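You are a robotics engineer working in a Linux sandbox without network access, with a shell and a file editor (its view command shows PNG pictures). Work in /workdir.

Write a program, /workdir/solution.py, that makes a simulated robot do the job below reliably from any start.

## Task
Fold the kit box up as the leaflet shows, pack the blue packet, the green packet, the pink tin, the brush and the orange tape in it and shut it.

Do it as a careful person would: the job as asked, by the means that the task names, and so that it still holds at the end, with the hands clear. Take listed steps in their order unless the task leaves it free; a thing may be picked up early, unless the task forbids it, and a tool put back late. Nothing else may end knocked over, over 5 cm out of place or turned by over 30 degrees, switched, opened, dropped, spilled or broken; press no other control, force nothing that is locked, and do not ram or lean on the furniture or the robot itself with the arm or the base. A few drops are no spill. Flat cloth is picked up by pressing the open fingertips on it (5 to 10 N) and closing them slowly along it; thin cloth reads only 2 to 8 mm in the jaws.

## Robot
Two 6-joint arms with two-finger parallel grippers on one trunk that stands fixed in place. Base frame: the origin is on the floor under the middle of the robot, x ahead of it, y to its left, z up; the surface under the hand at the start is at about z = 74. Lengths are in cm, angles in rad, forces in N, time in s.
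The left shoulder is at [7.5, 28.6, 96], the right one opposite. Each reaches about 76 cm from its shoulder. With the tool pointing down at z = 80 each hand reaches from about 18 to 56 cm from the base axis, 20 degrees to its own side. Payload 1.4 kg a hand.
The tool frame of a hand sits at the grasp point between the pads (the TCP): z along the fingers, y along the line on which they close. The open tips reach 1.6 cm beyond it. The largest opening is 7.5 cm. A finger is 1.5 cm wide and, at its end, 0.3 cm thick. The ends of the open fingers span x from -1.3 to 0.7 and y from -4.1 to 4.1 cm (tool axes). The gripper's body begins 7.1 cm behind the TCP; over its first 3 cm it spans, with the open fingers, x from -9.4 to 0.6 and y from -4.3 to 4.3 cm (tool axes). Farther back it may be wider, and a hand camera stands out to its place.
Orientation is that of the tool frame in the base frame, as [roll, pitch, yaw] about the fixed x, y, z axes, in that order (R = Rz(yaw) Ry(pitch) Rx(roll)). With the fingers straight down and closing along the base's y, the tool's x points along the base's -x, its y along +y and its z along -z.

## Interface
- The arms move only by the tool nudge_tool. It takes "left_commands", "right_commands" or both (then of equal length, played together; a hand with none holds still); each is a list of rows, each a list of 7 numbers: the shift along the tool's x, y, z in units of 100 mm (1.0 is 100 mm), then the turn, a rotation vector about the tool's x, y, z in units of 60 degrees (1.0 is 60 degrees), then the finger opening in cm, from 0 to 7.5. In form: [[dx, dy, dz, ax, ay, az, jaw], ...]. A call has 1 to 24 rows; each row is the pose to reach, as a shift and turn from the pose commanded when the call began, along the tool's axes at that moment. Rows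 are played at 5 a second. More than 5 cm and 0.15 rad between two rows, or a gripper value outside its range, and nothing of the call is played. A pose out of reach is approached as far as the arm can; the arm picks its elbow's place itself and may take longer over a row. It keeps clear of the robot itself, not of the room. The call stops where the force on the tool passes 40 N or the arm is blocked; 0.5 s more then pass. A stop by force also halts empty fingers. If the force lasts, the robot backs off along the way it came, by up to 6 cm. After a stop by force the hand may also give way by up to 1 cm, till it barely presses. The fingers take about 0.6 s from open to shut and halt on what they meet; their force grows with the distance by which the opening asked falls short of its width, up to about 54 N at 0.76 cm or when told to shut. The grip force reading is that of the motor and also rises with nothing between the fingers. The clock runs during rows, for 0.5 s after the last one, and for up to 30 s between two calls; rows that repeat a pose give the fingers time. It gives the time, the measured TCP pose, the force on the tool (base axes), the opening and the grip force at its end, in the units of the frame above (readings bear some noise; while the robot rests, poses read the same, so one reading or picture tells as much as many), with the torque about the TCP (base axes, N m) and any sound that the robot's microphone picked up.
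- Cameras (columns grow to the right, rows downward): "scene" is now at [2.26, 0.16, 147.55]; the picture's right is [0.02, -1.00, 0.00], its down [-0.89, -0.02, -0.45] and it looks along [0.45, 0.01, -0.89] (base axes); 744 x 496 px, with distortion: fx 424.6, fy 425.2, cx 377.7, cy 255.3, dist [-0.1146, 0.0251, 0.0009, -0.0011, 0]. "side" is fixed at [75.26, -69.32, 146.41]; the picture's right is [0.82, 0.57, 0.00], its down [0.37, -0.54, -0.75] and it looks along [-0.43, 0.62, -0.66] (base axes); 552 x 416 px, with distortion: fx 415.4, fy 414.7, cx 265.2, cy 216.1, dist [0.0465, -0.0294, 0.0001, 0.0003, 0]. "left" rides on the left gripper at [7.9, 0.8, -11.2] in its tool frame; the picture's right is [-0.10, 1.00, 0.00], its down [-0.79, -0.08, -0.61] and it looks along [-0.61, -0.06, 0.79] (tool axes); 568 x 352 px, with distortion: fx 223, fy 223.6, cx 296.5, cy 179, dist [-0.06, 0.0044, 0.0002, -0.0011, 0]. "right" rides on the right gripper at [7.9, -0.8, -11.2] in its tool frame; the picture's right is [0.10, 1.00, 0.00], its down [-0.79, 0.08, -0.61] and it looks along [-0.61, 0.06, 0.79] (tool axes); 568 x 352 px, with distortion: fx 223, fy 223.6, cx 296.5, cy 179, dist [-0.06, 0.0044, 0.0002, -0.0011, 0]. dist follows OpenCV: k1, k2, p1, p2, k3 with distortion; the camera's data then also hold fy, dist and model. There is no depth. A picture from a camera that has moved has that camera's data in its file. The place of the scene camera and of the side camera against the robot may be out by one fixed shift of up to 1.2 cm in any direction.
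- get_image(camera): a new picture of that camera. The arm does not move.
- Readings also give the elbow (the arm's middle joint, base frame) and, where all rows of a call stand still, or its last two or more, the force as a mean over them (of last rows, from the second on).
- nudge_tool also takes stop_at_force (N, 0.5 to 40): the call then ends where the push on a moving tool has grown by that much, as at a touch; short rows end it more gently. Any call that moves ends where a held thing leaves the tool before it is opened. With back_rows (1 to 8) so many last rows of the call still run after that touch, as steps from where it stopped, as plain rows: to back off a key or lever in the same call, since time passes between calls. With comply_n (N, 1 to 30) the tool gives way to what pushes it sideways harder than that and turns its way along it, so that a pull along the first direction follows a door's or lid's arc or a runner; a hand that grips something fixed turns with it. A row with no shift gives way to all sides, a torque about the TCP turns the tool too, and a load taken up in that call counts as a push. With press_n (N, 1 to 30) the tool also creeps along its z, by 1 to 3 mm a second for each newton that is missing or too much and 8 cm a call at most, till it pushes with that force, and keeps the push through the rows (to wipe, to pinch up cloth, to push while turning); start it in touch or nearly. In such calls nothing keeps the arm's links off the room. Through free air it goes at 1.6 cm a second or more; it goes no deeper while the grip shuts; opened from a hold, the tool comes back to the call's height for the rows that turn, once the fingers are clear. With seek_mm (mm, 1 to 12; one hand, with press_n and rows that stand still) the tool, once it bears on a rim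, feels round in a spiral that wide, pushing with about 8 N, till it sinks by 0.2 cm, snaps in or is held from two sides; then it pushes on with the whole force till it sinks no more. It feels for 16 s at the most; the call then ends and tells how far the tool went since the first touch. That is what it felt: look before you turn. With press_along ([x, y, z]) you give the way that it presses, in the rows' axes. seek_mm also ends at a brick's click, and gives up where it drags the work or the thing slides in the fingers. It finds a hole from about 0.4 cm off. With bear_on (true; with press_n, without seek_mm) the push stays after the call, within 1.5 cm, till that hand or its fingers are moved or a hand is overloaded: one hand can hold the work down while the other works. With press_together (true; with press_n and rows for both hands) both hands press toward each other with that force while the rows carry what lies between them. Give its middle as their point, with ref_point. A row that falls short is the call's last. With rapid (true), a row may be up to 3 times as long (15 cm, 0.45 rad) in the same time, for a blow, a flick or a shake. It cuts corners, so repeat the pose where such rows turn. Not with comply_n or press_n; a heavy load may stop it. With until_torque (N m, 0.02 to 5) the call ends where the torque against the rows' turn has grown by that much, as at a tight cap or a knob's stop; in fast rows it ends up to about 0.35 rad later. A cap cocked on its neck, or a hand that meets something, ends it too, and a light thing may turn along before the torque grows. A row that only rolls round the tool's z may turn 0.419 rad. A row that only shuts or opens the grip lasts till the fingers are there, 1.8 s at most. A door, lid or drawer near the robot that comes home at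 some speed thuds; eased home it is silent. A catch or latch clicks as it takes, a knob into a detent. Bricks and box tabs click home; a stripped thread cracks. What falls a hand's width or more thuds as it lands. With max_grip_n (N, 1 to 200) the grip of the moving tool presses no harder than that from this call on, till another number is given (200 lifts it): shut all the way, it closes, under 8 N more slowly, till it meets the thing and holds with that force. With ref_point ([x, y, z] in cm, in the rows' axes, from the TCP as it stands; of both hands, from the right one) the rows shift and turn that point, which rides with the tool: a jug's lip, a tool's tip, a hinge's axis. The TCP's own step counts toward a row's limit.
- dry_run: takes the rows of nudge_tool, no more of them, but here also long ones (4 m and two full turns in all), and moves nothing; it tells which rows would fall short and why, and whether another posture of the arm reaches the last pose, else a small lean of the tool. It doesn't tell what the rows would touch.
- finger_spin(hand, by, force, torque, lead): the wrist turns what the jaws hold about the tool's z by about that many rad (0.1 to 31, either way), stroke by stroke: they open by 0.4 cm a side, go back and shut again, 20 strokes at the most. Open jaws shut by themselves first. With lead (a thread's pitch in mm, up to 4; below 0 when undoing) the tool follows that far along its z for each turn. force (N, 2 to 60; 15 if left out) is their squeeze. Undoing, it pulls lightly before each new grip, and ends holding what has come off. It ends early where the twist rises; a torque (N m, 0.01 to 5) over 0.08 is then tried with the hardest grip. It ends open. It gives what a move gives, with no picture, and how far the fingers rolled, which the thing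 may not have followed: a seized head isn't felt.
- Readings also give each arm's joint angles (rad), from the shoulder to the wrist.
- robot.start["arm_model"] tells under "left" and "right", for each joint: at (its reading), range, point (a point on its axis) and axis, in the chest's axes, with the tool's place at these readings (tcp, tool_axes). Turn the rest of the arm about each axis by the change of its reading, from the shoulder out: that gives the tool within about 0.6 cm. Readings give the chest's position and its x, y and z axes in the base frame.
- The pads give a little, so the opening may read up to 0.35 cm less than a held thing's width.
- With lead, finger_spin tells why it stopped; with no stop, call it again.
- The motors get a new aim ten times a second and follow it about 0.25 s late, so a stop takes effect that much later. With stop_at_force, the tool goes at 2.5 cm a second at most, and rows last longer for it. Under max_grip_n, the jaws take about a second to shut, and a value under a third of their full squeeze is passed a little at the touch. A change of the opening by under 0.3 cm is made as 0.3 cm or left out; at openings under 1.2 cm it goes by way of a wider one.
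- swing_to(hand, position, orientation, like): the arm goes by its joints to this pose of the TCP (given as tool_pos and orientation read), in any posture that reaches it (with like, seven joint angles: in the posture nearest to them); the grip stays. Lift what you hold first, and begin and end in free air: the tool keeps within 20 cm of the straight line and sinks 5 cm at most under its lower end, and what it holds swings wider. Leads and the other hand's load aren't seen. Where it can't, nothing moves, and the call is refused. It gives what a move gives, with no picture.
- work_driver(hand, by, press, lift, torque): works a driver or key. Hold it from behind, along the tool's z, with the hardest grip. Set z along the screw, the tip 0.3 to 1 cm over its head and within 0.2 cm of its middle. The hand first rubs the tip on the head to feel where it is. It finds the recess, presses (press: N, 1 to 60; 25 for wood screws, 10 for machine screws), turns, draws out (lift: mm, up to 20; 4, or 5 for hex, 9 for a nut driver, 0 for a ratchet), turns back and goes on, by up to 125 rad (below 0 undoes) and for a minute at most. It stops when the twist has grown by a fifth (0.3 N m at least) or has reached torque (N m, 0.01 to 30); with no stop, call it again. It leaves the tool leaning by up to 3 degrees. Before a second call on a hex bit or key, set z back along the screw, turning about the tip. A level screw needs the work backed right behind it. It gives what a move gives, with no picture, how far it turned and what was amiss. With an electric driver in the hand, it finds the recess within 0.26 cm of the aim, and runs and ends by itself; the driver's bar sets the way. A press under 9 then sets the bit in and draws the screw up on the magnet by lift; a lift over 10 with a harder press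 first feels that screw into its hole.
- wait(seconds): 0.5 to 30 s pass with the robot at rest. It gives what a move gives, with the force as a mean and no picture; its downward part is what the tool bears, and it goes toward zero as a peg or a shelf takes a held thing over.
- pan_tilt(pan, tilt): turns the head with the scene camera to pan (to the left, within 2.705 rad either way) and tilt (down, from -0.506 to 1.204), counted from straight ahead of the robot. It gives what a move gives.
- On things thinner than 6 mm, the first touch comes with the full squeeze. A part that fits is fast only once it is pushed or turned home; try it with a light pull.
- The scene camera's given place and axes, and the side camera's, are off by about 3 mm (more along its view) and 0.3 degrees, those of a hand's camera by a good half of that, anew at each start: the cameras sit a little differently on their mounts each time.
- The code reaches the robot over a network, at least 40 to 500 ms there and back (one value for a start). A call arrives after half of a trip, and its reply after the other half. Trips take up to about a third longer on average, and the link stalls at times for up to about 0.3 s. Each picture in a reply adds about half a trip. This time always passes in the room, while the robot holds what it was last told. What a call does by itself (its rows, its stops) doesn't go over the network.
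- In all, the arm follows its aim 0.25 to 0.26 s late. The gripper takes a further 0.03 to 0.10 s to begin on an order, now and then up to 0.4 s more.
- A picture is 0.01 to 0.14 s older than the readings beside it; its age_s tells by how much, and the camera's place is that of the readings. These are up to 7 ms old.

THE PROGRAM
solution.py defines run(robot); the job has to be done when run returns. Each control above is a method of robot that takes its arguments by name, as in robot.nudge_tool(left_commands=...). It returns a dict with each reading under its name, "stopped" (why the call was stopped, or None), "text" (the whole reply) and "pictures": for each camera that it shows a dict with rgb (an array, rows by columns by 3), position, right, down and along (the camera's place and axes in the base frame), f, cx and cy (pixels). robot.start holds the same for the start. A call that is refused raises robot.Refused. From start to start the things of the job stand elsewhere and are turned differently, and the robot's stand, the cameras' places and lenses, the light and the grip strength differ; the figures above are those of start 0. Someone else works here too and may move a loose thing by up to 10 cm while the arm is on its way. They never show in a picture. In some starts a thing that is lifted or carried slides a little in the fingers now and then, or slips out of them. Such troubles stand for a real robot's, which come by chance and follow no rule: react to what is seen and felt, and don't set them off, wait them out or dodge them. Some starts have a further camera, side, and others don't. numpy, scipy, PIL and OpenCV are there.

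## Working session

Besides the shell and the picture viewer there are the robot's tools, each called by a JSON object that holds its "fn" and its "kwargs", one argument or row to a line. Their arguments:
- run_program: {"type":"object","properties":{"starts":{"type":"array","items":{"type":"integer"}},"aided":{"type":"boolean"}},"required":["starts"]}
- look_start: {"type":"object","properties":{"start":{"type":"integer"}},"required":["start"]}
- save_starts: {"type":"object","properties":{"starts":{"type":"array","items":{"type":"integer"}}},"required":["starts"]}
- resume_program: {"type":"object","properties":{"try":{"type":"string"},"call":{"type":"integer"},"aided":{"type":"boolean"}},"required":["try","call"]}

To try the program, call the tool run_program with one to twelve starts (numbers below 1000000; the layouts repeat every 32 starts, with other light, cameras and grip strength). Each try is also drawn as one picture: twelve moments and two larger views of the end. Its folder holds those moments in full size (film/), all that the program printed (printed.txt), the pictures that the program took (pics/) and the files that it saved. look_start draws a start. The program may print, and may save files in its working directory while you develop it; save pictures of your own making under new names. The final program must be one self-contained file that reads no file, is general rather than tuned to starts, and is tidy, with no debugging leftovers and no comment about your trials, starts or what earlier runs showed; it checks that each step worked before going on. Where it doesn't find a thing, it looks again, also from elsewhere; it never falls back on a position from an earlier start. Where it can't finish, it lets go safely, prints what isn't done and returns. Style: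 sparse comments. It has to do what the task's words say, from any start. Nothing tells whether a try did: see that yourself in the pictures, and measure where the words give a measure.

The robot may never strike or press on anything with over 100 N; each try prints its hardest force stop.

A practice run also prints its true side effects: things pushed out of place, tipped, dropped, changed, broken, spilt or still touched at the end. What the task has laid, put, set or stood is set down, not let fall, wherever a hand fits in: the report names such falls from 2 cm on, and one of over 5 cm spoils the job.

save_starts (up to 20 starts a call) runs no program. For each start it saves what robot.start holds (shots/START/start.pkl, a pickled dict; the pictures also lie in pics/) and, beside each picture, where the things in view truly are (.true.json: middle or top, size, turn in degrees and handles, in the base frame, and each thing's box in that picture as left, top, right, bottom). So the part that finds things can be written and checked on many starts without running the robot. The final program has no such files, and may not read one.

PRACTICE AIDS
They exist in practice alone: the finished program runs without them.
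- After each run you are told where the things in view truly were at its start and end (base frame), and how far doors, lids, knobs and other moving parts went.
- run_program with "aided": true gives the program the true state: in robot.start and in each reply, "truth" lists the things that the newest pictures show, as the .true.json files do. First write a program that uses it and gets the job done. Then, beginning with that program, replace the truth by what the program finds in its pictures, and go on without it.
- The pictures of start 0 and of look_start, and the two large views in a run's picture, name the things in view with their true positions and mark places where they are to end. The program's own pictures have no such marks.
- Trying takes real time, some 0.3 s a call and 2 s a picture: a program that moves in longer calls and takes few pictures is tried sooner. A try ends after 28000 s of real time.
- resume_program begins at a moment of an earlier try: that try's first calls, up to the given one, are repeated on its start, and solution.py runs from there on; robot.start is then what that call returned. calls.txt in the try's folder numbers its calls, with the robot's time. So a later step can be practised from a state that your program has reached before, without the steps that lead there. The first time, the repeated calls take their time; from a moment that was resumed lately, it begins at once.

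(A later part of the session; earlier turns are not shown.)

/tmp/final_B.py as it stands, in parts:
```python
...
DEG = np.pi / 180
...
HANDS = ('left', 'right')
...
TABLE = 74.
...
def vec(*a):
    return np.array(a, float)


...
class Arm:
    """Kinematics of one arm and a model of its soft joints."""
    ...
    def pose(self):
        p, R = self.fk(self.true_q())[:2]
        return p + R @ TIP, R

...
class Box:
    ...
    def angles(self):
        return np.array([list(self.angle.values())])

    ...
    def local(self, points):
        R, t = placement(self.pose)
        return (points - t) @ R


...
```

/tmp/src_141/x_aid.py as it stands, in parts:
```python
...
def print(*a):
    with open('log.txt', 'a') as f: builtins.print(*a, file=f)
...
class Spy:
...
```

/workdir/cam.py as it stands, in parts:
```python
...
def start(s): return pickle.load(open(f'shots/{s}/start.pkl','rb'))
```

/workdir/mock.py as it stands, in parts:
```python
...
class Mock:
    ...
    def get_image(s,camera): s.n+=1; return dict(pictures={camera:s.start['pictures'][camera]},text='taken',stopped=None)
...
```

View /workdir/v/a.png

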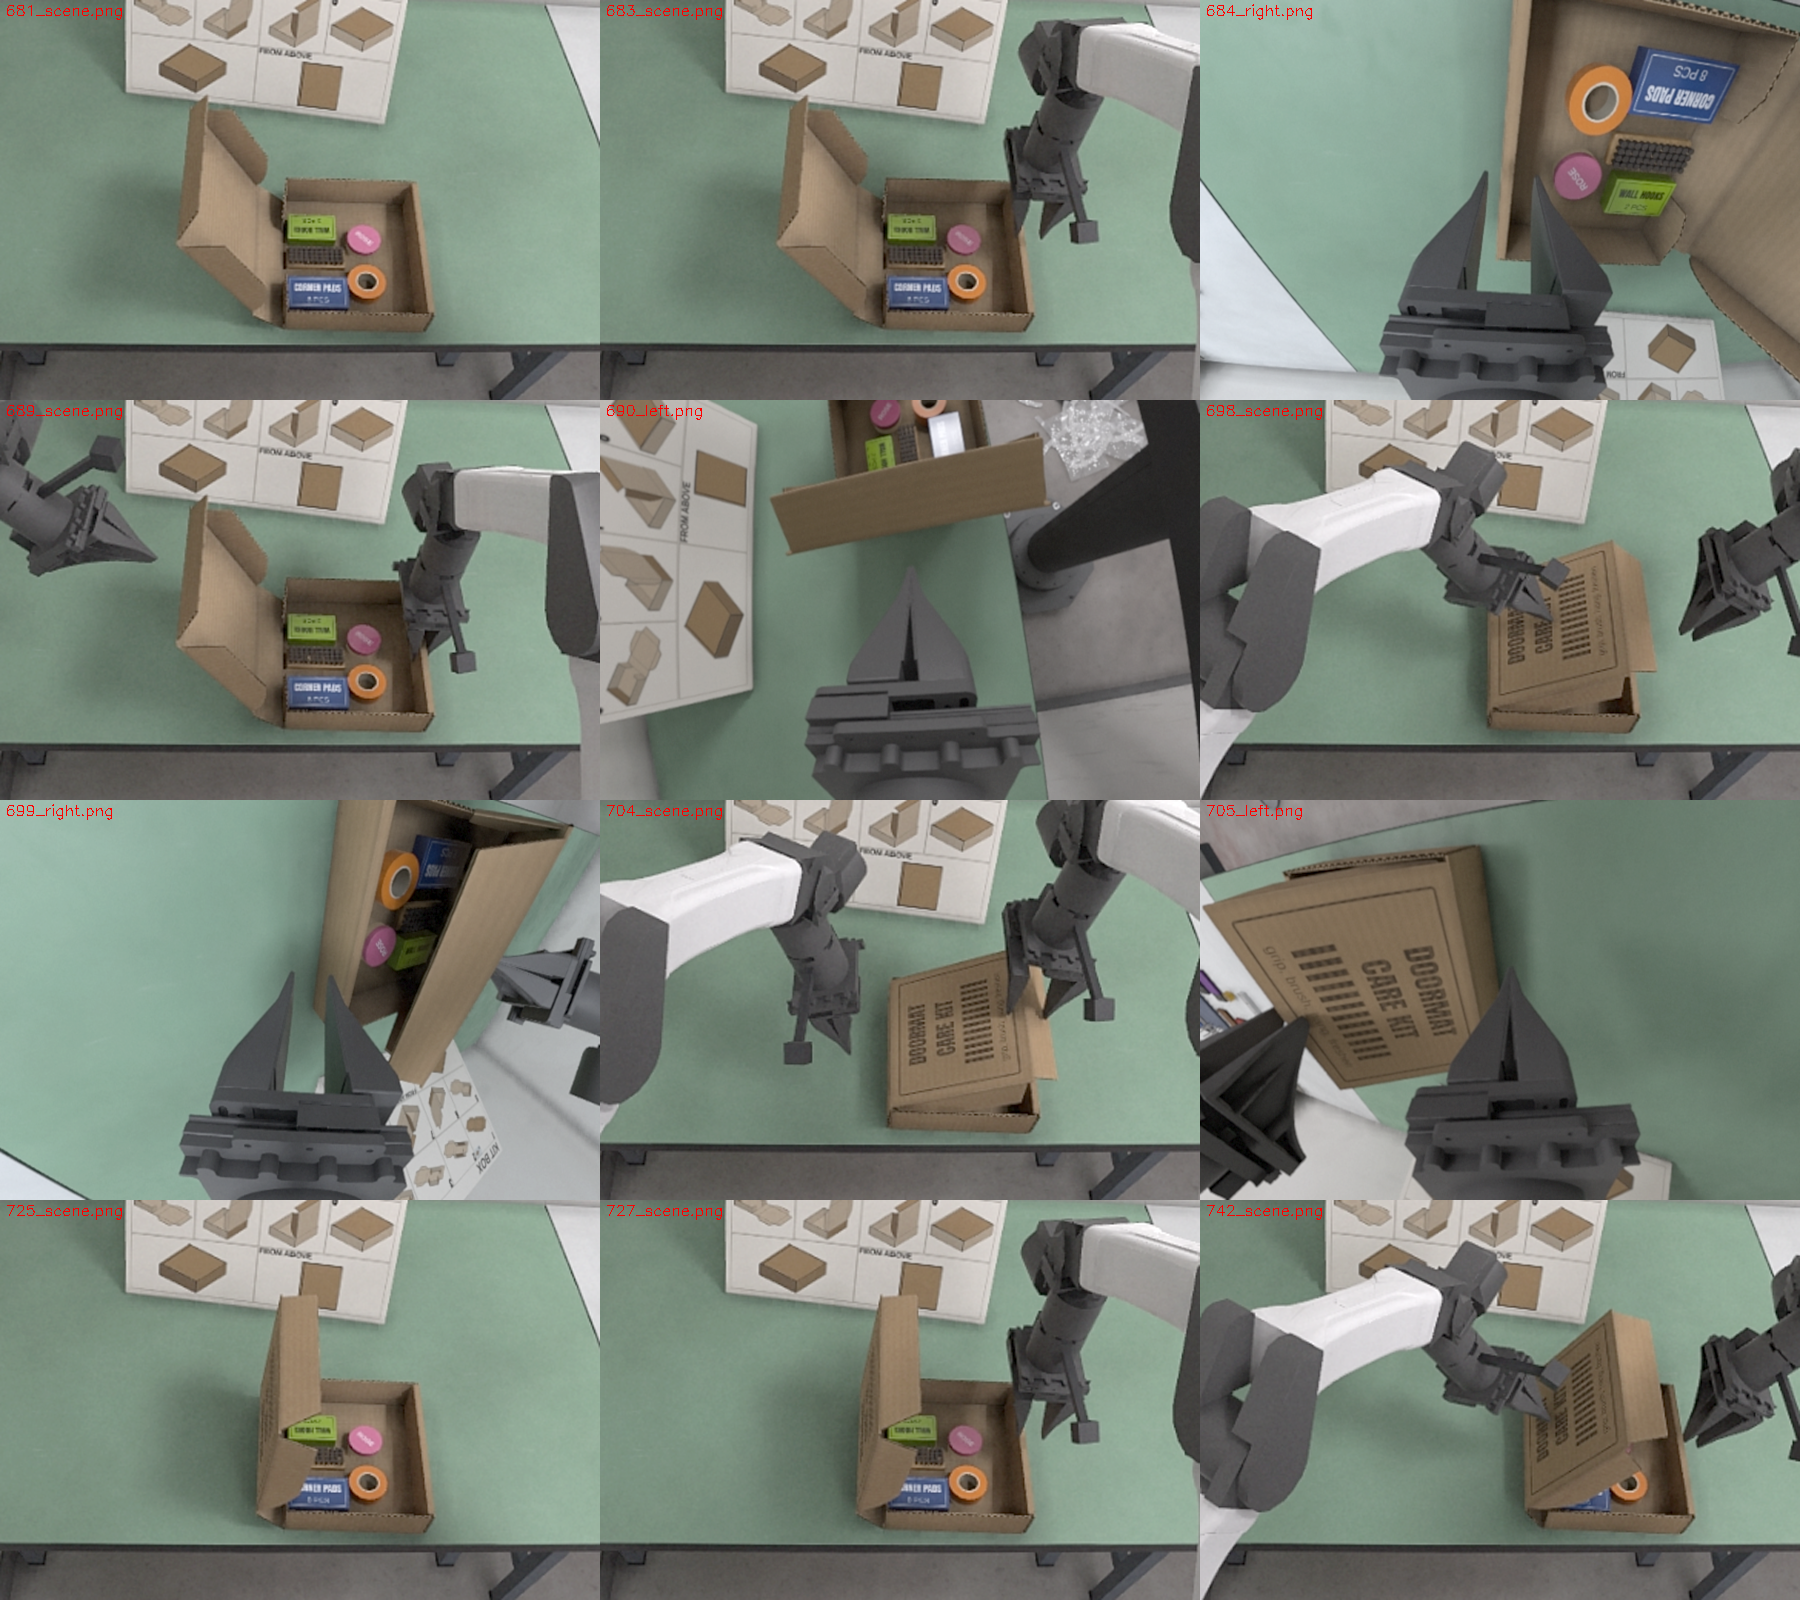

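```bash
cd /workdir; cat src/f_eyes.py; cat src/e_rig.py
```

```text
# ---------------------------------------------------------------- watching the box

MOUNT = np.r_[[.13] * 3, [.17 * DEG] * 3]
UNKNOWN = np.r_[[DEG] * 6, [.6] * 3, [.3 * DEG] * 3, [2 * DEG] * 6, MOUNT, [2 * DEG] * 6, MOUNT]
UNSTEADY = np.r_[vec(.1, .1, .1, .3, .3, .3) * DEG, MOUNT / 6]
GROUPS = [['side+'], ['side-'], ['front', 'top', 'inner'], ['back', 'lid'], ['wing+'], ['wing-'], ['flap']] + [[n] for n in NAMES if 'ear' in n]
FIXED, WIDE = .1, 35.                                    # degrees of doubt about a crease that cannot move, or after a mishap


def limits(name):
    return -50 if 'ear' in name else -10 if name in ('back', 'lid') else -2, 94 if name == 'back' else 114


class Eyes(Rig):
    """Keeps the box's pose and angles, and the errors of the cameras and joints, fitted to the pictures."""

    def __init__(self, robot):
        super().__init__(robot)
        self.tally = {camera: np.zeros((160, 160)) for camera in CAMERAS}
        self.error, self.spread = np.zeros(36), np.diag(UNKNOWN ** 2)
        self.doubt, self.unsure, self.pressed = dict.fromkeys(PANELS, FIXED), set(), set()
        self.views, self.share, self.rivals = [], 0., []

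    def view(self, camera, reply=None):
        reply = reply or self.robot.get_image(camera=camera)
        picture, self.clicked = reply['pictures'][camera], self.clicked or 'click' in reply.get('text', '')
        return View(camera, picture, self.arms, self.tally[camera], self.error.reshape(3, 12)[CAMERAS.index(camera)])

    def expect(self, name, angle, doubt=15.):
        self.box.angle[name], self.doubt[name] = angle, doubt
        self.unsure.discard(name)

    def probes(self, view):
        """Points that should look like card (1) or not (-1), on the panels whose angles are sure."""
        sure = ~KIN[[self.doubt[name] > (3 if name in ('back', 'lid') else 8) for name in NAMES]].any(0)
        outline = Outline(view, self.box.pose, self.box.angles(), np.flatnonzero(sure[OWNER])[::2])
        point, normal, free = outline.point[0], outline.normal[0], outline.free[0]
        points = [point[~free][::2]] + [point[free] + k * normal[free] for k in (-.3, -1.2, .3, 1.2)]
        return np.vstack(points), np.repeat((.6, 1, 1, -1, -1), [len(p) for p in points])

    def locate(self, views, shift):
        """Search for the box's pose within about so many cm; gives how well the best one fits."""
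        probes = [(view, self.box.local(points), signs) for view in views for points, signs in [self.probes(view)]]
        spread, old = shift * vec(1, 1, .04), self.box.pose

        def score(poses):
            return sum(view.likeness(placed(points, poses), 0) @ signs for view, points, signs in probes) - dot(*[(poses - old) / spread] * 2)

        crowd = old + spread * self.random.normal(size=(int(150 * shift), 3))
        self.box.pose, best = search(score, np.vstack([old, crowd]), spread * .8 / shift ** .5, self.random)
        return best

    def align(self, view):
        """A first guess of the errors of a hand that is not calibrated yet."""
        (points, signs), own = self.probes(view), np.repeat(CAMERAS, 12) == view.camera
        root = np.linalg.cholesky(self.spread[own][:, own])

        def score(draws):
            twist = draws @ (view.twists @ root).T
            return view.likeness((points - view.C - twist[:, None, :3]) @ rotv(twist[:, 3:]) + view.C, 0) @ signs - dot(draws, draws) / 2

        return own * np.tile(root @ search(score, self.random.normal(size=(600, 12)), .5, self.random, 8)[0], 3)

    def scan(self, views, group, expected):
        """Try other angles for a group of creases; gives how far that changed them."""
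        index, doubt = [NAMES.index(name) for name in group], np.array([self.doubt[name] for name in group])
        old, chosen = self.box.angles(), np.flatnonzero(KIN[index[0]][OWNER])[::2]
        low, high = np.array([limits(name) for name in group]).T

        def score(values):
            angles = np.repeat(old, len(values), 0)
            angles[:, index] = values
            far = dot(*[(values - expected[index]) / np.maximum(doubt, 4)] * 2)
            return (sum(Outline(view, self.box.pose, angles, chosen).support(2 if view.arm else 1) for view in views)
                    - 4 * np.log(1 + far / 2) - 99 * ((values < low) | (values > high)).any(1))

        if len(group) == 1:
            crowd, rounds = np.arange(low[0], high[0], 3.)[:, None], 1
        else:
            draws = self.random.normal(size=(300 if doubt.max() > 5 else 60, len(group)))
            draws[::2] *= 2.5
            crowd, rounds = np.clip(expected[index] + np.clip(doubt, 3, 20) * draws, low, high), 3
            if doubt.min() >= WIDE:
                crowd = np.vstack([crowd, self.random.uniform(low, high, (900, len(group)))])
        best = search(score, np.vstack([old[0, index], crowd]), 3., self.random, rounds)[0]
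        self.box.angle.update(zip(group, best))
        return abs(best - old[0, index]).max()

    def refine(self, views, angles, guess):
        """Fit everything to the edges; also gives the share of the box's contour that is seen where it should be."""
        n, noise = len(NAMES), np.zeros(12 * len(views))
        x, mean = np.r_[self.box.pose, guess, self.box.angles()[0], noise], np.r_[self.box.pose, self.error, angles, noise]
        doubt = np.maximum(list(self.doubt.values()), np.minimum(abs(self.box.angles()[0] - angles), 10))
        known = np.diag(np.r_[.7, .7, .03, UNKNOWN, doubt, np.tile(UNSTEADY, len(views))] ** -2.)
        known[3:39, 3:39] = np.linalg.inv(self.spread)
        for reach in (5, 4, 3, 2):
            angles, rows = x[None, 39:39 + n], []
            R, t = (a[0] for a in stacked_frames(x[:3], angles))
            axes, creases = turned(R, [p.axis for p in PANELS.values()]), turned(R, [p.crease for p in PANELS.values()]) + t
            for k, view in enumerate(views):
                lasting, passing = 3 + 12 * CAMERAS.index(view.camera) + np.arange(12), 39 + n + 12 * k + np.arange(12)
                view.place(x[lasting] + x[passing])
                outline = Outline(view, x[:3], angles)
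                (offset, clarity), point, normal = outline.offsets(reach + 2 * bool(view.arm)), outline.point[0], outline.normal[0]
                J, contour = np.zeros((len(point), len(x))), outline.free[0] & ~HINGED
                J[:, :3] = np.c_[normal[:, :2], cross(point - vec(*x[:2], 0), normal)[:, 2]]
                J[:, lasting] = J[:, passing] = -np.c_[normal, cross(point - view.C, normal)] @ view.twists
                J[:, 40:39 + n] = (dot(cross(axes, point[:, None] - creases), normal[:, None]) * KIN.T[OWNER])[:, 1:] * DEG
                sigma = np.hypot(outline.scale[0], np.where(contour, .06, .13))
                rows.append((J / sigma[:, None], offset / sigma, clarity, contour))
            J, offset, clarity, contour = (np.concatenate(a) for a in zip(*rows))
            step = np.zeros(len(x))
            for width in np.maximum(reach / vec(1.5, 2.5, 3.5), 1.2):
                weight = .4 * np.clip(clarity, 0, 1.5) * (clarity > .15) / (1 + ((offset - J @ step) / width) ** 2) ** 2
                total = known + J.T @ (J * weight[:, None])
                step = np.linalg.solve(total, J.T @ (weight * offset) - known @ (x - mean))
            x = x + step
        seen = contour & (abs(clarity) > .3)
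        return x, np.linalg.inv(total), ((clarity > .3) & (abs(offset - J @ step) < 2))[seen].sum() / (seen.sum() + 5)

    def fit(self, views, shift, learn=False):
        """Update the box, and if wanted the errors, from pictures; gives whether they agree with the result."""
        pose, angles, guess = self.box.pose, self.box.angles()[0], self.error
        self.locate(views[:1] if learn else views, shift)
        for view in views[1:] if learn else ():
            guess = guess + self.align(view)
        free = [name for name in NAMES if self.doubt[name] > FIXED]
        for again in range(3):
            groups = [[name for name in group if name in free] for group in GROUPS]
            change = max([self.scan(views, group, angles) for group in groups if group], default=0)
            if again and change < 7:
                break
            x, spread, self.share = self.refine(views, angles, guess)
            self.box.pose = x[:3]
            self.box.angle.update({name: x[39 + NAMES.index(name)] for name in free})
        if self.share < .6:
            self.box.pose, self.box.angle = pose, dict(zip(NAMES, angles))
            return False
        for name in free:
            i = 39 + NAMES.index(name)
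            self.box.angle[name], self.doubt[name] = np.clip(x[i], *limits(name)), spread[i, i] ** .5 + FIXED
        if learn:
            self.error, self.spread = x[3:39], spread[3:39, 3:39]
            for arm, error in zip(self.arms.values(), self.error.reshape(3, 12)[1:, :6]):
                arm.way, arm.offset = arm.way + error - arm.offset, error
        return True

    def reconsider(self, rival):
        """Fit again from quite other angles, and keep that if it agrees better with the pictures."""
        old = self.box.pose, dict(self.box.angle), dict(self.doubt), self.share
        self.box.angle.update(rival)
        self.doubt.update(dict.fromkeys(rival, 3.))
        self.locate(self.views, 6)
        self.doubt.update(dict.fromkeys(rival, 10.))
        if not self.fit(self.views, 1.5) or self.share < old[3] + .05:
            self.box.pose, self.box.angle, self.doubt, self.share = old

    def glance(self, hand=None, shift=1.5, learn=False):
        """Look with the head and a hand; gives whether the box was made out."""
        self.doubt = {name: WIDE if name in self.unsure else np.hypot(doubt, 1.5 * (doubt > FIXED)) for name, doubt in self.doubt.items()}
        self.views = [self.view(camera) for camera in ('scene', hand) if camera]
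        if not self.fit(self.views, shift, learn):
            self.fit(self.views, 7, learn)
        for rival in self.rivals:
            if self.share < .85:
                self.reconsider(rival)
        if self.share >= .6:
            self.room.items.update(self.room.spot(self.views[0], self.box, self.random))
        return self.share >= .6

    def look(self, hand=None, shift=1.5):
        if not self.glance(hand, shift):
            raise Trouble('the box is not seen where it should be')

    def viewpoint(self, arm, target, tilt=.3, roll=0.):
        """Take a hand to about the target, its camera looking outward from there."""
        shoulder = vec(6, 30 * arm.side, target[2])
        out, (back, up, share) = unit(target - shoulder), grid((0, 3, 6, 10, 15), (0, 3, 7), (1, .5))
        R = rotv(cross(out, EZ) * tilt) @ spin(EZ, roll * share * arm.side) @ frame(-EZ, -out)
        stroke = Stroke([key(target - along(back, out) + along(up, EZ), R, 3.)], (back + up) / 4 - share)
        self.begin(self.choose(stroke, self.obstacles(), hands=[arm.name]))

    def stand_back(self):
        for arm in sorted(self.arms.values(), key=lambda arm: -arm.planned()[0][2]):
            self.park(arm)

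    def review(self):
        """Look from wherever it takes to make out the box again."""
        self.stand_back()
        if self.glance(shift=6):
            return
        self.doubt = {name: WIDE if doubt > FIXED else doubt for name, doubt in self.doubt.items()}
        for arm in self.arms.values():
            self.viewpoint(arm, vec(self.box.pose[0] - 6, self.box.pose[1] + 10 * arm.side, TABLE + 18))
            if self.glance(arm.name, 4):
                return

    def find_blank(self):
        self.room.survey(self.view('scene', self.robot.start), self.random)
        self.stand_back()
        for pan, tilt in ((0, 1.07), (0, .9), (.3, 1.07), (-.3, 1.07)):
            self.robot.pan_tilt(pan=pan, tilt=tilt)
            view, guesses = self.view('scene'), []
            for x, y, yaw in zip(*grid([43], (-12, 12), (0, np.pi))):
                self.box = Box((x, y, yaw))
                guesses.append((self.locate([view], 9), tuple(self.box.pose)))
            self.box = Box(max(guesses)[1])
            if self.room.survey(view, self.random) and self.glance(learn=True):
                return
        raise Trouble('the blank and the leaflet are not found')

    def calibrate(self):
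        """Both hands look at the flat blank from several sides, which shows the errors of their joints."""
        for arm in self.arms.values():
            good = 0
            for x, y, z, tilt, roll in ((-4, 16, 16, .2, 0), (-6, 13, 12, .3, 1.1), (6, 14, 14, .6, -.9), (-8, 18, 10, 0, -.5),
                                        (-10, -3, 12, .3, .6), (-2, 3, 11, .5, -.4), (-8, 8, 18, .1, .3), (0, 10, 15, .3, -.2)):
                if good < 6:
                    try:
                        self.viewpoint(arm, self.box.world(8 * EY) + vec(x, y * arm.side, z), tilt, roll)
                        good += self.glance(arm.name, learn=True)
                    except self.troubles:
                        self.withdraw(arm)
            if good < 3:
                raise Trouble(f'the {arm.name} camera does not make out the blank')

# ---------------------------------------------------------------- moving

def badness(margins):
    return np.exp(-margins.clip(-20)).sum(1) + 25 * (margins.min(1) < 0)


class Plan:
    """The alternative of a stroke that a hand is to play."""

    def __init__(self, arm, stroke, i, score, margin):
        self.arm, self.hand, self.stroke = arm, arm.name, stroke.only([i])
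        self.keys, self.index, self.score, self.margin = stroke.keys(i), stroke.index[i], score, margin

    def balls(self):
        return self.stroke.balls(self.arm.side)[0]


class Rig:
    """Both arms: playing waypoints, choosing among strokes and travelling clear of things."""

    def __init__(self, robot):
        self.robot, self.troubles = robot, (Trouble, robot.Refused, ValueError, LookupError)
        self.arms = {hand: Arm(hand, robot.start) for hand in HANDS}
        self.room, self.box = Room(), None
        self.random = np.random.default_rng(0)
        self.clicked, self.last, self.failures, self.cramped = False, None, [], False

    def note(self, reply):
        for arm in self.arms.values():
            arm.read(reply)
        self.clicked |= 'click' in reply['text']
        return reply

    def play(self, arm, aims, jaws, hold=1, may_slip=0, **options):
        rows = []
        for aim, last, jaw in zip(aims, [arm.cmd] + aims, jaws):
            (p0, R0), (p1, R1) = arm.fk(last)[:2], arm.fk(aim)[:2]
            n = int(max(norm(p1 - p0) / 4.5, norm(logr(R0.T @ R1)) / .135)) + 1
            rows += [(last + (aim - last) * i / n, float(np.clip(jaw, 0, 7.5))) for i in range(1, n + 1)]
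        rows += rows[-1:] * hold
        for i in range(0, len(rows), 24):
            (p0, R0), commands = arm.aim, []
            for arm.cmd, arm.jaw in rows[i:i + 24]:
                p, R = arm.aim = arm.fk(arm.cmd)[:2]
                commands.append([*(R0.T @ (p - p0) / 10), *(logr(R0.T @ R) / (60 * DEG)), arm.jaw])
            reply = self.note(self.robot.nudge_tool(**{arm.name + '_commands': commands}, **options))
            slip = re.search(r'row (\d+).*left the tool', reply['stopped'] or '')
            if slip and may_slip:
                other, rest = self.arms[OTHER[arm.name]], rows[min(i + int(slip[1]), len(rows) - 1):]
                holding = other.cmd
                for each in self.arms.values():
                    each.cmd, each.aim = each.q, each.fk(each.q)[:2]
                self.play(other, [holding], [other.jaw], 0, may_slip - 1)
                return self.play(arm, *map(list, zip(*rest)), 0, may_slip - 1, **options)
            if reply['stopped']:
                for each in self.arms.values():
                    each.lose_track(each.q)
                raise Trouble(f"the {arm.name} arm {reply['stopped']}")
            short = re.search(r'out of reach[^:]*: row (\d+)', reply['text'])
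            if short:
                arm.lose_track(rows[i + int(short[1]) - 1][0])
                raise Trouble(f'the {arm.name} arm fell short')

    def move(self, arm, keys, step=2., **options):
        """Go through waypoints in straight lines."""
        theta, (p0, R0), push0, jaw0 = arm.way, arm.planned(), arm.force, arm.jaw
        track, jaws = [], []
        for p, R, jaw, force, moment in keys:
            push, turn = np.r_[force, moment], logr(R0.T @ R)
            n = int(max(norm(p - p0) / step, norm(turn) / min(.11, step * .06), norm(force - push0[:3]) / 4)) + 1
            for t in np.arange(1, n + 1) / n:
                Rt = R0 @ rotv(turn * t)
                theta = arm.ik(p0 + (p - p0) * t - Rt @ TIP, Rt, theta)[0]
                track.append((theta, push0 + (push - push0) * t))
                jaws.append(jaw0 + (jaw - jaw0) * t if jaw > 0 else 0.)
            p0, R0, push0, jaw0 = p, R, push, jaw
        self.play(arm, arm.commands(track), jaws, **options)

    def settle(self, arm, waypoint, bias, limit):
        """Go to a waypoint against an unknown load; gives how far beyond it the arm had to aim."""
        for again in range(4):
            self.move(arm, [key(waypoint[0] + bias, *waypoint[1:])], step=1.)
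            better = np.clip(bias + waypoint[0] - arm.pose()[0], -limit, limit)
            if norm(better - bias) < .25:
                break
            bias = better
        return bias

    def touch(self, arm, tip, R, jaw):
        """Feel for the table and lift just clear of it; gives how much higher than expected it was met."""
        for level in (.4, 0, -.4, -.8, -1.2):
            self.move(arm, [key(tip + level * EZ, R, jaw)], step=.25)
            met = arm.pose()[0]
            if met[2] > tip[2] + level + .3 or arm.felt()[2] < -7:
                break
        self.move(arm, [key(met + .35 * EZ, R, jaw)])
        return met[2] - tip[2]

    def grip(self, arm, jaw, force=200, hold=2, may_slip=0):
        self.play(arm, [arm.cmd], [jaw], hold, may_slip, max_grip_n=force)
        return arm.width

    def obstacles(self, skip=()):
        points = [self.box.world(self.box.raised(skip))] if self.box else []
        return np.vstack(points + [self.room.loose(skip)])

    def shunned(self, hand, stroke):
        """What it costs each alternative to resemble one that has failed."""
        return sum(4 * np.exp(-norm(stroke.tip[:, 0] - f.keys[0][0]) / 4 - norm(norm(stroke.R[:, 0] - f.keys[0][1])) / .4)
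                   for f in self.failures if f.hand == hand)

    def choose(self, stroke, points=None, others=None, hands=HANDS, paired=False):
        """The best alternative of a stroke, by its margins to the arm's limits and to things."""
        best = None
        for hand in hands:
            arm, s = self.arms[hand], stroke
            tip, R, twist = strained(s.tip, s.R, s.force)
            q, spare = posture(arm.side, s.tip, s.R)[:2]
            jump = abs(np.diff(q, axis=1)).max((1, 2), initial=0)
            M = np.c_[np.minimum(spare, posture(arm.side, tip, R)[1]).min(1) - 1, (.22 - twist.max(1)) * 40, (1.3 - jump) * 6,
                      2 * floor_gap(s.tip, s.R, s.jaw).min(1), self.room.footing(s.tip, s.R, s.jaw, s.force)]
            cost = s.cost + self.shunned(hand, s)
            rank = badness(M) + cost
            order = np.argsort(rank)
            for first in range(0, len(order), 250):
                keep = order[first:first + 250]
                if best and rank[keep[0]] > min(best.score, 30):
                    break
                part = s.only(keep)
                balls = part.balls(arm.side)
                planned = balls[:, :s.tip.shape[1]]
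                margins = [M[keep], 2 * plate_gap(balls).min(1) - .4, self.room.gap(planned).min(1),
                           planned[..., len(BALLS):, 2].min((1, 2)) - TABLE - 5]
                if points is not None:
                    margins.append(2 * hand_gap(part.tip, part.R, part.jaw, points).min(1))
                if paired:
                    margins.append(np.min([arm_gap(balls[:, k], other) for k, other in enumerate(others[:s.tip.shape[1]])], 0) - 2.5)
                elif others is not None:
                    margins.append(arm_gap(balls, others).min(1) - 3)
                margins = np.column_stack(margins)
                score = badness(margins) + cost[keep]
                i = score.argmin()
                if best is None or score[i] < best.score:
                    best = Plan(arm, part, i, score[i], margins[i].min())
        return best

    def clearances(self, arm, q, jaw, points, carried):
        tip, R = tip_pose(arm.side, q)
        forearm = posture(arm.side, tip, R)[2]
        balls = covering(tip, R, jaw, forearm)
        low = np.minimum(floor_gap(tip, R, jaw), tip[..., 2] - abs(R[..., 2, 1]) * jaw / 2 - TABLE)
        gaps = [plate_gap(balls) + 1, self.room.gap(balls), arm_gap(balls, self.arms[OTHER[arm.name]].balls()) - 2,
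                low - 1 - carried, hand_gap(tip - carried * EZ, R, jaw, points), hand_gap(tip, R, jaw, points),
                np.maximum(norm(forearm[..., :2] - vec(2, 0)) - 12, 10 - forearm[..., 0]).min(-1)]
        return np.stack(gaps, -1)

    def travel(self, arm, goal, carried=0., speed=.13):
        """Go by the joints to a waypoint, round whatever is in the way."""
        if abs(arm.q - arm.cmd).max() > .08:
            self.regain(arm)
        tip, R, jaw = goal[:3]
        start, end = arm.way, arm.ik(tip - R @ TIP, R, posture(arm.side, tip, R)[0])[0]
        wide, points = max(jaw, arm.width), self.obstacles()
        ends = self.clearances(arm, np.array([start, end]), wide, points, carried)

        def samples(route):
            legs = [np.linspace(a, b, int(abs(b - a).max() / speed) + 2)[1:] for a, b in zip(route, route[1:])]
            return np.vstack(legs)

        def lifted(q, by):
            return q - by * vec(0, 1, 0, -.5, 0, 0)

        best = None
        for attempt in range(120):
            if attempt < 4:
                by = .12 * attempt
                route = [start, lifted(start, by), lifted(end, by), end] if by else [start, end]
            else:
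                noise = self.random.normal(size=(2, 6)) * vec(.2, .2, .2, .3, .3, .3) * min(2., attempt / 30)
                share = self.random.uniform(0, .4, 2)
                vias = np.array([start + (end - start) * share[0], end + (start - end) * share[1]])
                route = [start, *np.clip(lifted(vias, self.random.uniform(0, .45)) + noise, LOW + .1, HIGH - .1), end]
            q = samples(route)
            need = np.minimum.reduce([np.full((len(q), 1), 2.) + 0 * ends[0]] +
                                     [e - .2 + 3 * abs(q - at).max(1)[:, None] for e, at in zip(ends, (start, end))])
            slack = (self.clearances(arm, q, wide, points, carried) - need).min()
            if best is None or slack > best[0]:
                best = slack, q
            if slack > 0:
                break
        if best[0] < -1.2:
            raise Cramped(f'no free way for the {arm.name} arm')
        self.play(arm, arm.commands([(q, np.zeros(6)) for q in best[1]]), [jaw] * len(best[1]))

    def park(self, arm, others=None):
        """Draw an arm back, clear of where the other one is and is going."""
        turn, reach = grid((-10, 5, 20, 35, 50), (21, 26))
        out = along(np.cos(turn * DEG), EX) + along(arm.side * np.sin(turn * DEG), EY)
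        stroke = Stroke([key(vec(6, 30 * arm.side, 97) + along(reach, out), frame(.2 * out - EZ, -out), arm.jaw)],
                        cost=abs(turn - 35) / 50 + reach / 100)
        there = self.arms[OTHER[arm.name]].balls()
        plan = self.choose(stroke, others=there if others is None else np.vstack([there, others]), hands=[arm.name])
        if norm(arm.planned()[0] - plan.keys[0][0]) > 1:
            self.travel(arm, plan.keys[0])

    def begin(self, plan):
        self.park(self.arms[OTHER[plan.hand]], plan.balls())
        self.last = plan
        self.travel(plan.arm, plan.keys[0])

    def regain(self, arm):
        """Command the pose where the arm is, so that the commanded pose is known again."""
        q, (p, R) = arm.q.copy(), arm.fk(arm.q)[:2]
        self.note(self.robot.swing_to(hand=arm.name, position=list(p), like=list(np.insert(q, 2, 0)),
                                      orientation=list(Rotation.from_matrix(R).as_euler('xyz'))))
        arm.lose_track(q)
        arm.lost = False

    def withdraw(self, arm):
        """Let go, back away from the work and take up the thread after a stop."""
        for attempt in range(3):
            try:
                tip, R = arm.pose()
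                jaw = 7.5 if arm.width > .5 else 3.
                if tip[2] < TABLE + 20 and attempt < 2:
                    self.move(arm, [key(tip, R, arm.jaw)])
                    self.grip(arm, jaw)
                    back, up, inward = grid((0, 2, 4.5), (0, 3, 6), (0, 3, 6))
                    away = tip - along(back, R[:, 2])
                    end = away + along(up, EZ) + along(inward, unit((vec(6, 30 * arm.side, 0) - tip) * vec(1, 1, 0)))
                    stroke = Stroke([key(away, R, jaw), key(end, R, jaw)], cost=9 - back - .7 * up + .2 * inward)
                    self.move(arm, self.choose(stroke, others=self.arms[OTHER[arm.name]].balls(), hands=[arm.name]).keys)
                if arm.lost:
                    self.regain(arm)
                return
            except self.troubles:
                continue
```

```bash
cd /workdir; cat src/c_arm.py; cat /tmp/r2.py; cat src/x_aid.py | sed -n 1,121p
```

```text
# ---------------------------------------------------------------- arms

JOINTS = [0, 1, 3, 4, 5, 6]
STIFF = vec(80, 80, 80, 10, 10, 10)                      # N m / rad
DRAG, LOAD_DRAG = vec(.42, .42, .36, .11, .115, .115), 0.15
FLEX = vec(.04, .04, .03, .42, .35, .35) * DEG           # rad / N m, beyond the encoders
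PLAY = vec(.16, .07, .02, .03, .08, .06) * DEG
BLOCKED = .165                                           # rad; a big joint that lags more counts as blocked


class Arm:
    """Kinematics of one arm and a model of its soft joints."""

    def __init__(self, name, start):
        m, chest = start['arm_model'][name], np.array(start['chest position'])
        self.name, self.side = name, 1 if name == 'left' else -1
        self.q0 = np.array(m['at'])[JOINTS]
        self.lo, self.hi = np.array(m['range'])[JOINTS].T
        self.points = np.array(m['point'])[JOINTS] + chest
        self.axes = np.array([unit(m['axis'][j]) for j in JOINTS])
        self.gens = [(skew(a), skew(a) @ skew(a)) for a in self.axes]
        self.p0 = np.array(m['tcp']) + chest
        self.R0 = Rotation.from_matrix(np.array(m['tool_axes']).T).as_matrix()
        self.offset = np.zeros(6)
        self.read(start)
        self.cmd = self.q.copy()
        self.aim = self.fk(self.q)[:2]
        self.jaw = self.width
        self.rub = np.zeros(6)
        self.force = np.zeros(6)
        self.goal = None
        self.way = self.q.copy()
        self.lost = False

    def fk(self, q):
        R, t = np.eye(3), np.zeros(3)
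        P, A = np.empty((6, 3)), np.empty((6, 3))
        d = q - self.q0
        s, c = np.sin(d), 1 - np.cos(d)
        for i, (K, KK) in enumerate(self.gens):
            P[i], A[i] = R @ self.points[i] + t, R @ self.axes[i]
            R = R + R @ (s[i] * K + c[i] * KK)
            t = P[i] - R @ self.points[i]
        return R @ self.p0 + t, R @ self.R0, P, A

    def ik(self, p, R, q, steps=40):
        """Joint angles for a TCP pose, and what is left of the error in cm."""
        q = np.array(q, float)
        for _ in range(steps):
            pc, Rc, P, A = self.fk(q)
            e = np.concatenate([p - pc, 20 * logr(R @ Rc.T)])
            if e @ e < 1e-5:
                break
            J = np.vstack([cross(A, pc - P).T, 20 * A.T])
            d = np.linalg.solve(J.T @ J + np.eye(6) * min(4., .05 + e @ e), J.T @ e)
            new = np.clip(q + d * min(1., .5 / max(abs(d).max(), 1e-9)), self.lo, self.hi)
            if abs(new - q).max() < 1e-5:
                break
            q = new
        return q, float(np.sqrt(e @ e))

    def read(self, reply):
        p = np.array(reply[self.name + '_tool_pos'])
        R = Rotation.from_euler('xyz', reply[self.name + '_orientation']).as_matrix()
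        self.q = self.ik(p, R, np.array(reply[self.name + '_joint angles'])[JOINTS])[0]
        self.width = reply[self.name + '_grip_width']

    def planned(self):
        p, R = self.fk(self.way)[:2]
        return p + R @ TIP, R

    def balls(self):
        poses = self.planned(), (self.aim[0] + self.aim[1] @ TIP, self.aim[1])
        return np.array([covering(tip, R, self.jaw, posture(self.side, tip, R)[2]) for tip, R in poses])

    def lose_track(self, cmd):
        self.cmd, self.aim, self.goal = cmd, self.fk(cmd)[:2], None
        self.force = np.zeros(6)
        self.way, self.lost = self.true_q(), True

    def torques(self, q, force):
        """Joint torques of the arm's weight and of a push by the tool."""
        p, R, P, A = self.fk(q)
        mass = vec(0, 1.2, 1., .45, .35, .6) * 9.8
        at = np.array([P[0], (P[1] + P[2]) / 2, (P[2] + P[3]) / 2, P[4], P[5], p + R @ vec(-4, 0, -8)])
        moment = np.cumsum((mass[:, None] * at)[::-1], 0)[::-1] - np.cumsum(mass[::-1])[::-1, None] * P
        weight = (cross(moment, -EZ) * A).sum(1) / 100
        return weight, (cross(A, p + R @ TIP - P) @ force[:3] + A @ force[3:]) / 100

    def hidden(self, q, force, rub):
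        """True joint angles minus read ones."""
        weight, push = self.torques(q, force)
        return self.offset + FLEX * (weight - push) - PLAY * rub

    def true_q(self):
        return self.q + self.hidden(self.q, self.force, self.rub)

    def pose(self):
        p, R = self.fk(self.true_q())[:2]
        return p + R @ TIP, R

    def lag(self):
        """Joint torques that the motors exert beyond the arm's weight."""
        return (self.cmd - self.q) * STIFF

    def felt(self):
        """The push of the tool, as the joints' deflection shows it."""
        p, R, P, A = self.fk(self.q)
        weight, push = self.torques(self.q, self.force)
        drag = DRAG + LOAD_DRAG * abs(push - weight)
        J = cross(A, p + R @ TIP - P) / 100 / drag[:, None]
        return np.linalg.lstsq(J, self.lag() / drag - self.rub, rcond=None)[0]

    def commands(self, track):
        """Motor aims for a list of (true joint angles, push): deflection and friction are added in."""
        out, last, rub = [], self.q if self.goal is None else self.goal, self.rub
        for theta, force in track:
            weight, push = self.torques(theta, force)
            for again in range(2):
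                push = push / max(1., ((abs(push) + DRAG + LOAD_DRAG * abs(push - weight)) / STIFF)[:3].max() / BLOCKED)
            q = theta - self.offset - FLEX * (weight - push)
            rub = np.clip(rub + (q - last) / (0.12 * DEG), -1, 1)
            last = q
            drag = DRAG + LOAD_DRAG * abs(push - weight)
            out.append(np.clip(q + PLAY * rub + (push + rub * drag) / STIFF, self.lo + .004, self.hi - .004))
        self.rub, self.goal, self.force, self.way = rub, last, np.array(track[-1][1], float), track[-1][0]
        return out


class Trial(Dev, Job):
    def say(self, what, arm, k):
        T = self.robot.angles(); b = Box(self.robot.pose()); tip, R = arm.pose(); fs = sorted([b.local(tip + s * arm.width / 2 * R[:, 1])[1:] for s in (1, -1)], key=lambda p: p[0])
        print(self.robot.n, what, 'b%.0f l%.0f f%.0f' % (T['back'], T['lid'], T['flap']), 'box', self.robot.pose() / vec(1, 1, DEG), 'plan', self.box.local(k[0])[1:], 'at', b.local(tip)[1:], 'fingers', *fs, 'felt', arm.felt())


def run(robot):
    job = at_any(Trial, robot, [('137_start103', 705)], [], True)
    job.rivals = LID_STATES
    try:
        D = pickle.load(open('/workdir/runs/137_start103/look0699.pkl', 'rb'))['fit'][1]
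        start, flap, v = D['back'] + D['lid'] - 88, D['flap'], placement(job.box.pose)[0][:, 1]
        arm, other = job.arms['right'], job.arms['left']
        def match(S, k, a):
            S = S.moved(*placement(job.box.pose)); return (norm(S.tip[:, k] - a.planned()[0]) + 30 * norm(norm(S.R[:, k] - a.planned()[1])) + 3 * abs(S.jaw[:, k] - a.jaw)).argmin(), S
        j, S = match(prop_stroke(), 0, other); propping = S.keys(j)
        i, S = match(cap_stroke(start, flap), 2, arm); print('jaw', arm.jaw, 'z', job.box.local(arm.pose()[1][:, 2] + vec(*job.box.pose[:2], TABLE)), 'x', job.box.local(arm.pose()[1][:, 0] + vec(*job.box.pose[:2], TABLE)), {n[:4]: Box(job.robot.pose()).local(vec(*job.robot.T[n]['centre'])) for n in ITEMS})
        job.move(other, propping[:4], step=1.); print('prop', job.box.local(other.pose()[0]), Box(job.robot.pose()).local(other.pose()[0]))
        job.box.pose[:2] += (job.box.local(other.pose()[0])[1] - 9.7) * v[:2]
        keys, bias = cap_stroke(start, flap).moved(*placement(job.box.pose)).keys(i), np.zeros(3)
        for i in range(3, 8):
            bias = job.settle(arm, keys[i], bias, vec(3, 3, 1)); job.say('%d %s' % (i, bias), arm, keys[i])
            job.robot.get_image(camera='side') if 'side' in robot.start['pictures'] and i > 5 else 0
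        last = key(keys[7][0] + bias, *keys[7][1:])
        for i in range(8, 12):
            for t in (.34, .67, 1):
                k = key(last[0] + (keys[i][0] - last[0]) * t, last[1] @ rotv(logr(last[1].T @ keys[i][1]) * t), keys[i][2], last[3] + (keys[i][3] - last[3]) * t, last[4] + (keys[i][4] - last[4]) * t)
                job.move(arm, [k], step=1.); job.say('%.1f' % (i - 1 + t), arm, k)
                if i == 8: job.robot.get_image(camera='left'); job.robot.get_image(camera='scene')
            last = keys[i]
        job.move(other, propping[4:]); job.say('end', arm, k)
    except Exception:
        import traceback; print(traceback.format_exc()[-300:])
import pickle, os, glob, time
np.set_printoptions(precision=1, suppress=True, linewidth=200)
import builtins
def print(*a):
    with open('log.txt', 'a') as f: builtins.print(*a, file=f)
TRUE = {'front': 'front wall', 'top': 'wall top', 'inner': 'inner wall', 'back': 'back wall', 'lid': 'lid', 'flap': 'lid flap'}
for _t, _w in (('+', 'right'), ('-', 'left')):
    TRUE.update({'side' + _t: _w + ' side', 'front ear' + _t: _w + ' front ear', 'back ear' + _t: _w + ' back ear', 'wing' + _t: _w + ' lid wing'})
SHORT = {n: ''.join(w[0] for w in n.split())+(n[-1] if n[-1] in '+-' else n[1:3]) for n in TRUE}


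SEEN = {}


class Spy:
    def __init__(s, robot):
        s.r, s.start, s.Refused, s.n, s.T, s.clock, s.fresh = robot, robot.start, robot.Refused, 0, {}, robot.start['clock'], {}
        s.take(robot.start)

    def take(s, r):
        s.clock = r.get('clock', s.clock)
        s.P = (getattr(s, 'P', None) if 'P' in s.__dict__ else [])[-3:] + [(c, {**{k: v for k, v in p.items() if k != 'rgb'}, 'n': s.n}) for c, p in (r.get('pictures') or {}).items()]
        for t in r.get('truth', []): s.T[t['name']] = t; s.fresh[t['name']] = s.n

    def __getattr__(s, name):
        def call(**k):
            r = getattr(s.r, name)(**k); s.n += 1; s.take(r)
            if name == 'nudge_tool':
                s.reply = r
                odd = [l for l in r['text'].split('\n') if not l.startswith(('left_', 'right_', 'chest', 'head', 'clock', 'truth', 'stops so far')) and 'joints allow' not in l and l]
                if odd: print('   ', s.n, ' / '.join(odd)[:400])
            return r
        return call

    def pics(s, n): return dict(s.P[-n:])

    def angles(s):
        A = {n: s.T['kit box ' + w]['now'] for n, w in TRUE.items() if 'kit box ' + w in s.T}
        if 'lid' in A and 'centre' in s.T['kit box lid'] and s.fresh['kit box lid'] >= s.fresh.get('kit box back wall', -1) and s.T['kit box lid']['centre'][2] > 75:
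            p = Box(s.pose()).local(vec(*s.T['kit box lid']['centre'])); l = A['lid'] * DEG
            A['back'] = (np.arctan2(p[2] - .15, p[1] - 9.15) - np.arctan2(8.68 * np.sin(l), 5.05 + 8.68 * np.cos(l))) / DEG
        return A

    def pose(s):
        b = s.T['kit box']; return vec(*b['centre'][:2], b['yaw'] * DEG)


class Dev:
    def log(self, what, plan, *more):

        if what == 'rise': return more[0] and print('   rise %.2f' % more[0], more[1], more[2])
        if what in ("up", "stroke", "again", "rock", "tuck"): T = self.robot.angles(); return print(self.robot.n, what, *[round(float(m), 2) if isinstance(m, float) else m for m in more], "f%.0f t%.1f s%.1f" % (T["front"], T["top"], T["top"] + T["inner"]) if "top" in T and "inner" in T and "front" in T else "")
        T, E = self.robot.angles(), dict(self.box.angle)
        if not T: T = E
        for X in (T, E):
            if 'top' in X and 'inner' in X: X['inner'] += X['top']
        new = [n for n, a in T.items() if n in E and (abs(a - SEEN.get(n, (0, 0))[0]) > 2.5 or abs(E[n] - SEEN.get(n, (0, 0))[1]) > 4)]
        A = ' '.join('%s %.0f%s%.0f' % (SHORT[n], E[n], '/' if self.robot.n - self.robot.fresh.get('kit box ' + TRUE[n], 0) < 4 else '~', T[n]) for n in new)
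        SEEN.update({n: (T[n], E[n]) for n in new})
        p = self.box.pose / vec(1, 1, DEG); e = p - self.robot.pose() / vec(1, 1, DEG) if 'kit box' in self.robot.T else 0 * p; e[2] = wrap(e[2], 360)
        print('%d %.0fs' % (self.robot.n, self.robot.clock), what, plan and '%s m%.1f' % (plan.hand[0], plan.margin), *[round(float(m), 2) if isinstance(m, float) else m for m in more],
              '|', p.round(), e if abs(e / (1, 1, 4)).max() > .3 else '', 'sh%.2f' % self.share if self.share < .8 else '', A)

    def play(self, arm, aims, jaws, *more, **options):
        try:
            return super().play(arm, aims, jaws, *more, **options)
        finally:
            r = self.robot.reply; F = np.array(r[arm.name + '_contact_force'])
            if norm(F) > 15 or norm(arm.force[:3]) > 10:
                with open('forces.txt', 'a') as f: builtins.print(self.robot.n, arm.name[0], 'plan', arm.force[:3], 'read', F, 'felt', arm.felt(), 'q', arm.q, 'tip', arm.pose()[0], 'z', arm.pose()[1][:, 2], 'w %.1f' % arm.width, r['stopped'] or '', file=f)

    def glance(self, hand=None, shift=1.5, learn=False):
        D = dict(arms={h: dict(a.__dict__) for h, a in self.arms.items()}, prior=(self.box.pose.copy(), dict(self.box.angle)), doubt=dict(self.doubt), shift=shift, learn=learn,
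                 error=self.error, spread=self.spread, room={k: v for k, v in self.room.__dict__.items() if k not in ('bare', 'maps')})
        ok = super().glance(hand, shift, learn)
        D.update(pics=self.robot.pics(len(self.views)), T=dict(self.robot.T), fresh=dict(self.robot.fresh), fit=(self.box.pose.copy(), dict(self.box.angle), self.share, ok), items=dict(self.room.items))
        if not ok: print('   not seen', self.robot.n, '%.2f' % self.share)
        pickle.dump(D, open('look%04d.pkl' % self.robot.n, 'wb'))
        return ok

    def checkpoint(self, label):
        state = {k: v for k, v in self.__dict__.items() if k not in ('robot', 'troubles', 'arms', 'box', 'room', 'last', 'failures', 'views', 'cramped')}
        D = dict(state=state, arms={h: a.__dict__ for h, a in self.arms.items()}, box=self.box.__dict__, room={k: v for k, v in self.room.__dict__.items() if k != 'maps'}, T=self.robot.T, n=self.robot.n, label=label,
                 start={k: v for k, v in self.robot.start.items() if k != 'pictures'})
        self.note(self.robot.wait(seconds=.5)); D['n'] = self.robot.n; D['clock'] = self.robot.clock; D['tip'] = self.arms['left'].q.copy()
        if not os.environ.get('MOCK'): pickle.dump(D, open('/workdir/ck/%s_%s.pkl' % (os.path.basename(os.getcwd()), label), 'wb'))
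        print('checkpoint', label, 'call', self.robot.n)


def resumed(Job, robot):
    spy = Spy(robot)
    if robot.start['clock'] < 1: return Job(spy), None
    for f in sorted(glob.glob('/workdir/ck/*.pkl'))[::-1]:
        D = pickle.load(open(f, 'rb'))
        if abs(D['clock'] - robot.start['clock']) < .06 and abs(np.array(robot.start['left_joint angles'])[JOINTS] - D['tip']).max() < .01:
            spy.start = D['start']; job = Job(spy); job.__dict__.update(D['state']); job.box = Box(vec(0, 0, 0)); job.box.__dict__.update(D['box']); job.room.__dict__.update(D['room'])
            for h in HANDS: job.arms[h].__dict__.update(D['arms'][h])
            job.room.stowed = {n: vec(*SLOTS[n], 0) for n in job.room.stowed}; job.room.handled = job.room.handled if isinstance(job.room.handled, dict) else dict.fromkeys(job.room.handled, vec(45, 0, 0)); job.clicked |= D['state'].get('tucked', False); spy.T = {**D['T'], **spy.T}; spy.fresh = dict.fromkeys(spy.T, 0); spy.n = D['n']; print('resumed', f)
            return job, D['label']
    raise RuntimeError('no checkpoint %s' % robot.start['clock'])





def at_look(Job, robot, run, n, pressed=(), tucked=False):
    spy = Spy(robot); C = pickle.load(open('/workdir/ck/%s_cal.pkl' % run, 'rb')); D = pickle.load(open('/workdir/runs/%s/look%04d.pkl' % (run, n), 'rb'))
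    spy.start = C['start']; job = Job(spy); job.__dict__.update(C['state']); job.room.__dict__.update(C['room']); job.room.__dict__.update(D['room']); job.room.items = dict(D['items'])
    job.room.stowed = {n: vec(*SLOTS[n], 0) for n in job.room.stowed}; job.room.handled = job.room.handled if isinstance(job.room.handled, dict) else dict.fromkeys(job.room.handled, vec(45, 0, 0)); job.box = Box(D['fit'][0]); job.box.angle = dict(D['fit'][1]); job.doubt = {k: min(v, 4.) for k, v in D['doubt'].items()}; job.pressed, job.clicked = set(pressed), tucked
    for h in HANDS: job.arms[h].__dict__.update(D['arms'][h])
    spy.T = {**D['T'], **spy.T}; spy.fresh = dict.fromkeys(spy.T, 0); spy.n = n
    return job


def at_any(Job, robot, places, pressed=(), tucked=False):
    q = np.r_[np.array(robot.start['left_joint angles'])[JOINTS], np.array(robot.start['right_joint angles'])[JOINTS]]
    def off(place):
        D = pickle.load(open('/workdir/runs/%s/look%04d.pkl' % place, 'rb'))
        return abs(np.r_[D['arms']['left']['q'], D['arms']['right']['q']] - q).max()
    place = min(places, key=off); print('at', place, '%.3f' % off(place))
    return at_look(Job, robot, *place, pressed, tucked)
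```

```bash
cd /workdir; cat mk.sh; cat > /tmp/r3.py <<'E'


def run(robot):
    spy = Spy(robot); arms = {h: Arm(h, robot.start) for h in HANDS}
    for c in ('scene', 'right', 'left'): spy.get_image(camera=c)
    T = spy.angles(); b = Box(spy.pose())
    print('b%.1f l%.1f f%.1f' % (T['back'], T['lid'], T['flap']), spy.pose() / vec(1, 1, DEG), spy.fresh)
    print({k: v for k, v in T.items()})
    for h, arm in arms.items():
        tip, R = arm.pose()
        print(h, b.local(tip), 'w', arm.width, [b.local(tip + s * arm.width / 2 * R[:, 1]) for s in (1, -1)], 'z', b.local(R[:, 2] + vec(*b.pose[:2], TABLE)), robot.start[h + '_contact_force'])
    for n in ('lid', 'lid flap', 'wall top'): print(n, b.local(vec(*spy.T['kit box ' + n]['centre'])))
E
./mk.sh /tmp/r3.py
```

```text
#!/bin/bash
cd /workdir/src; cat a_base.py b_reach.py c_arm.py d_box.py d_view.py d_room.py e_rig.py f_eyes.py g_strokes.py h_fold.py i_pack.py j_shut.py x_aid.py ${1:-x_main.py} > ../solution.py; cd ..; python3 -c "import solution"
```

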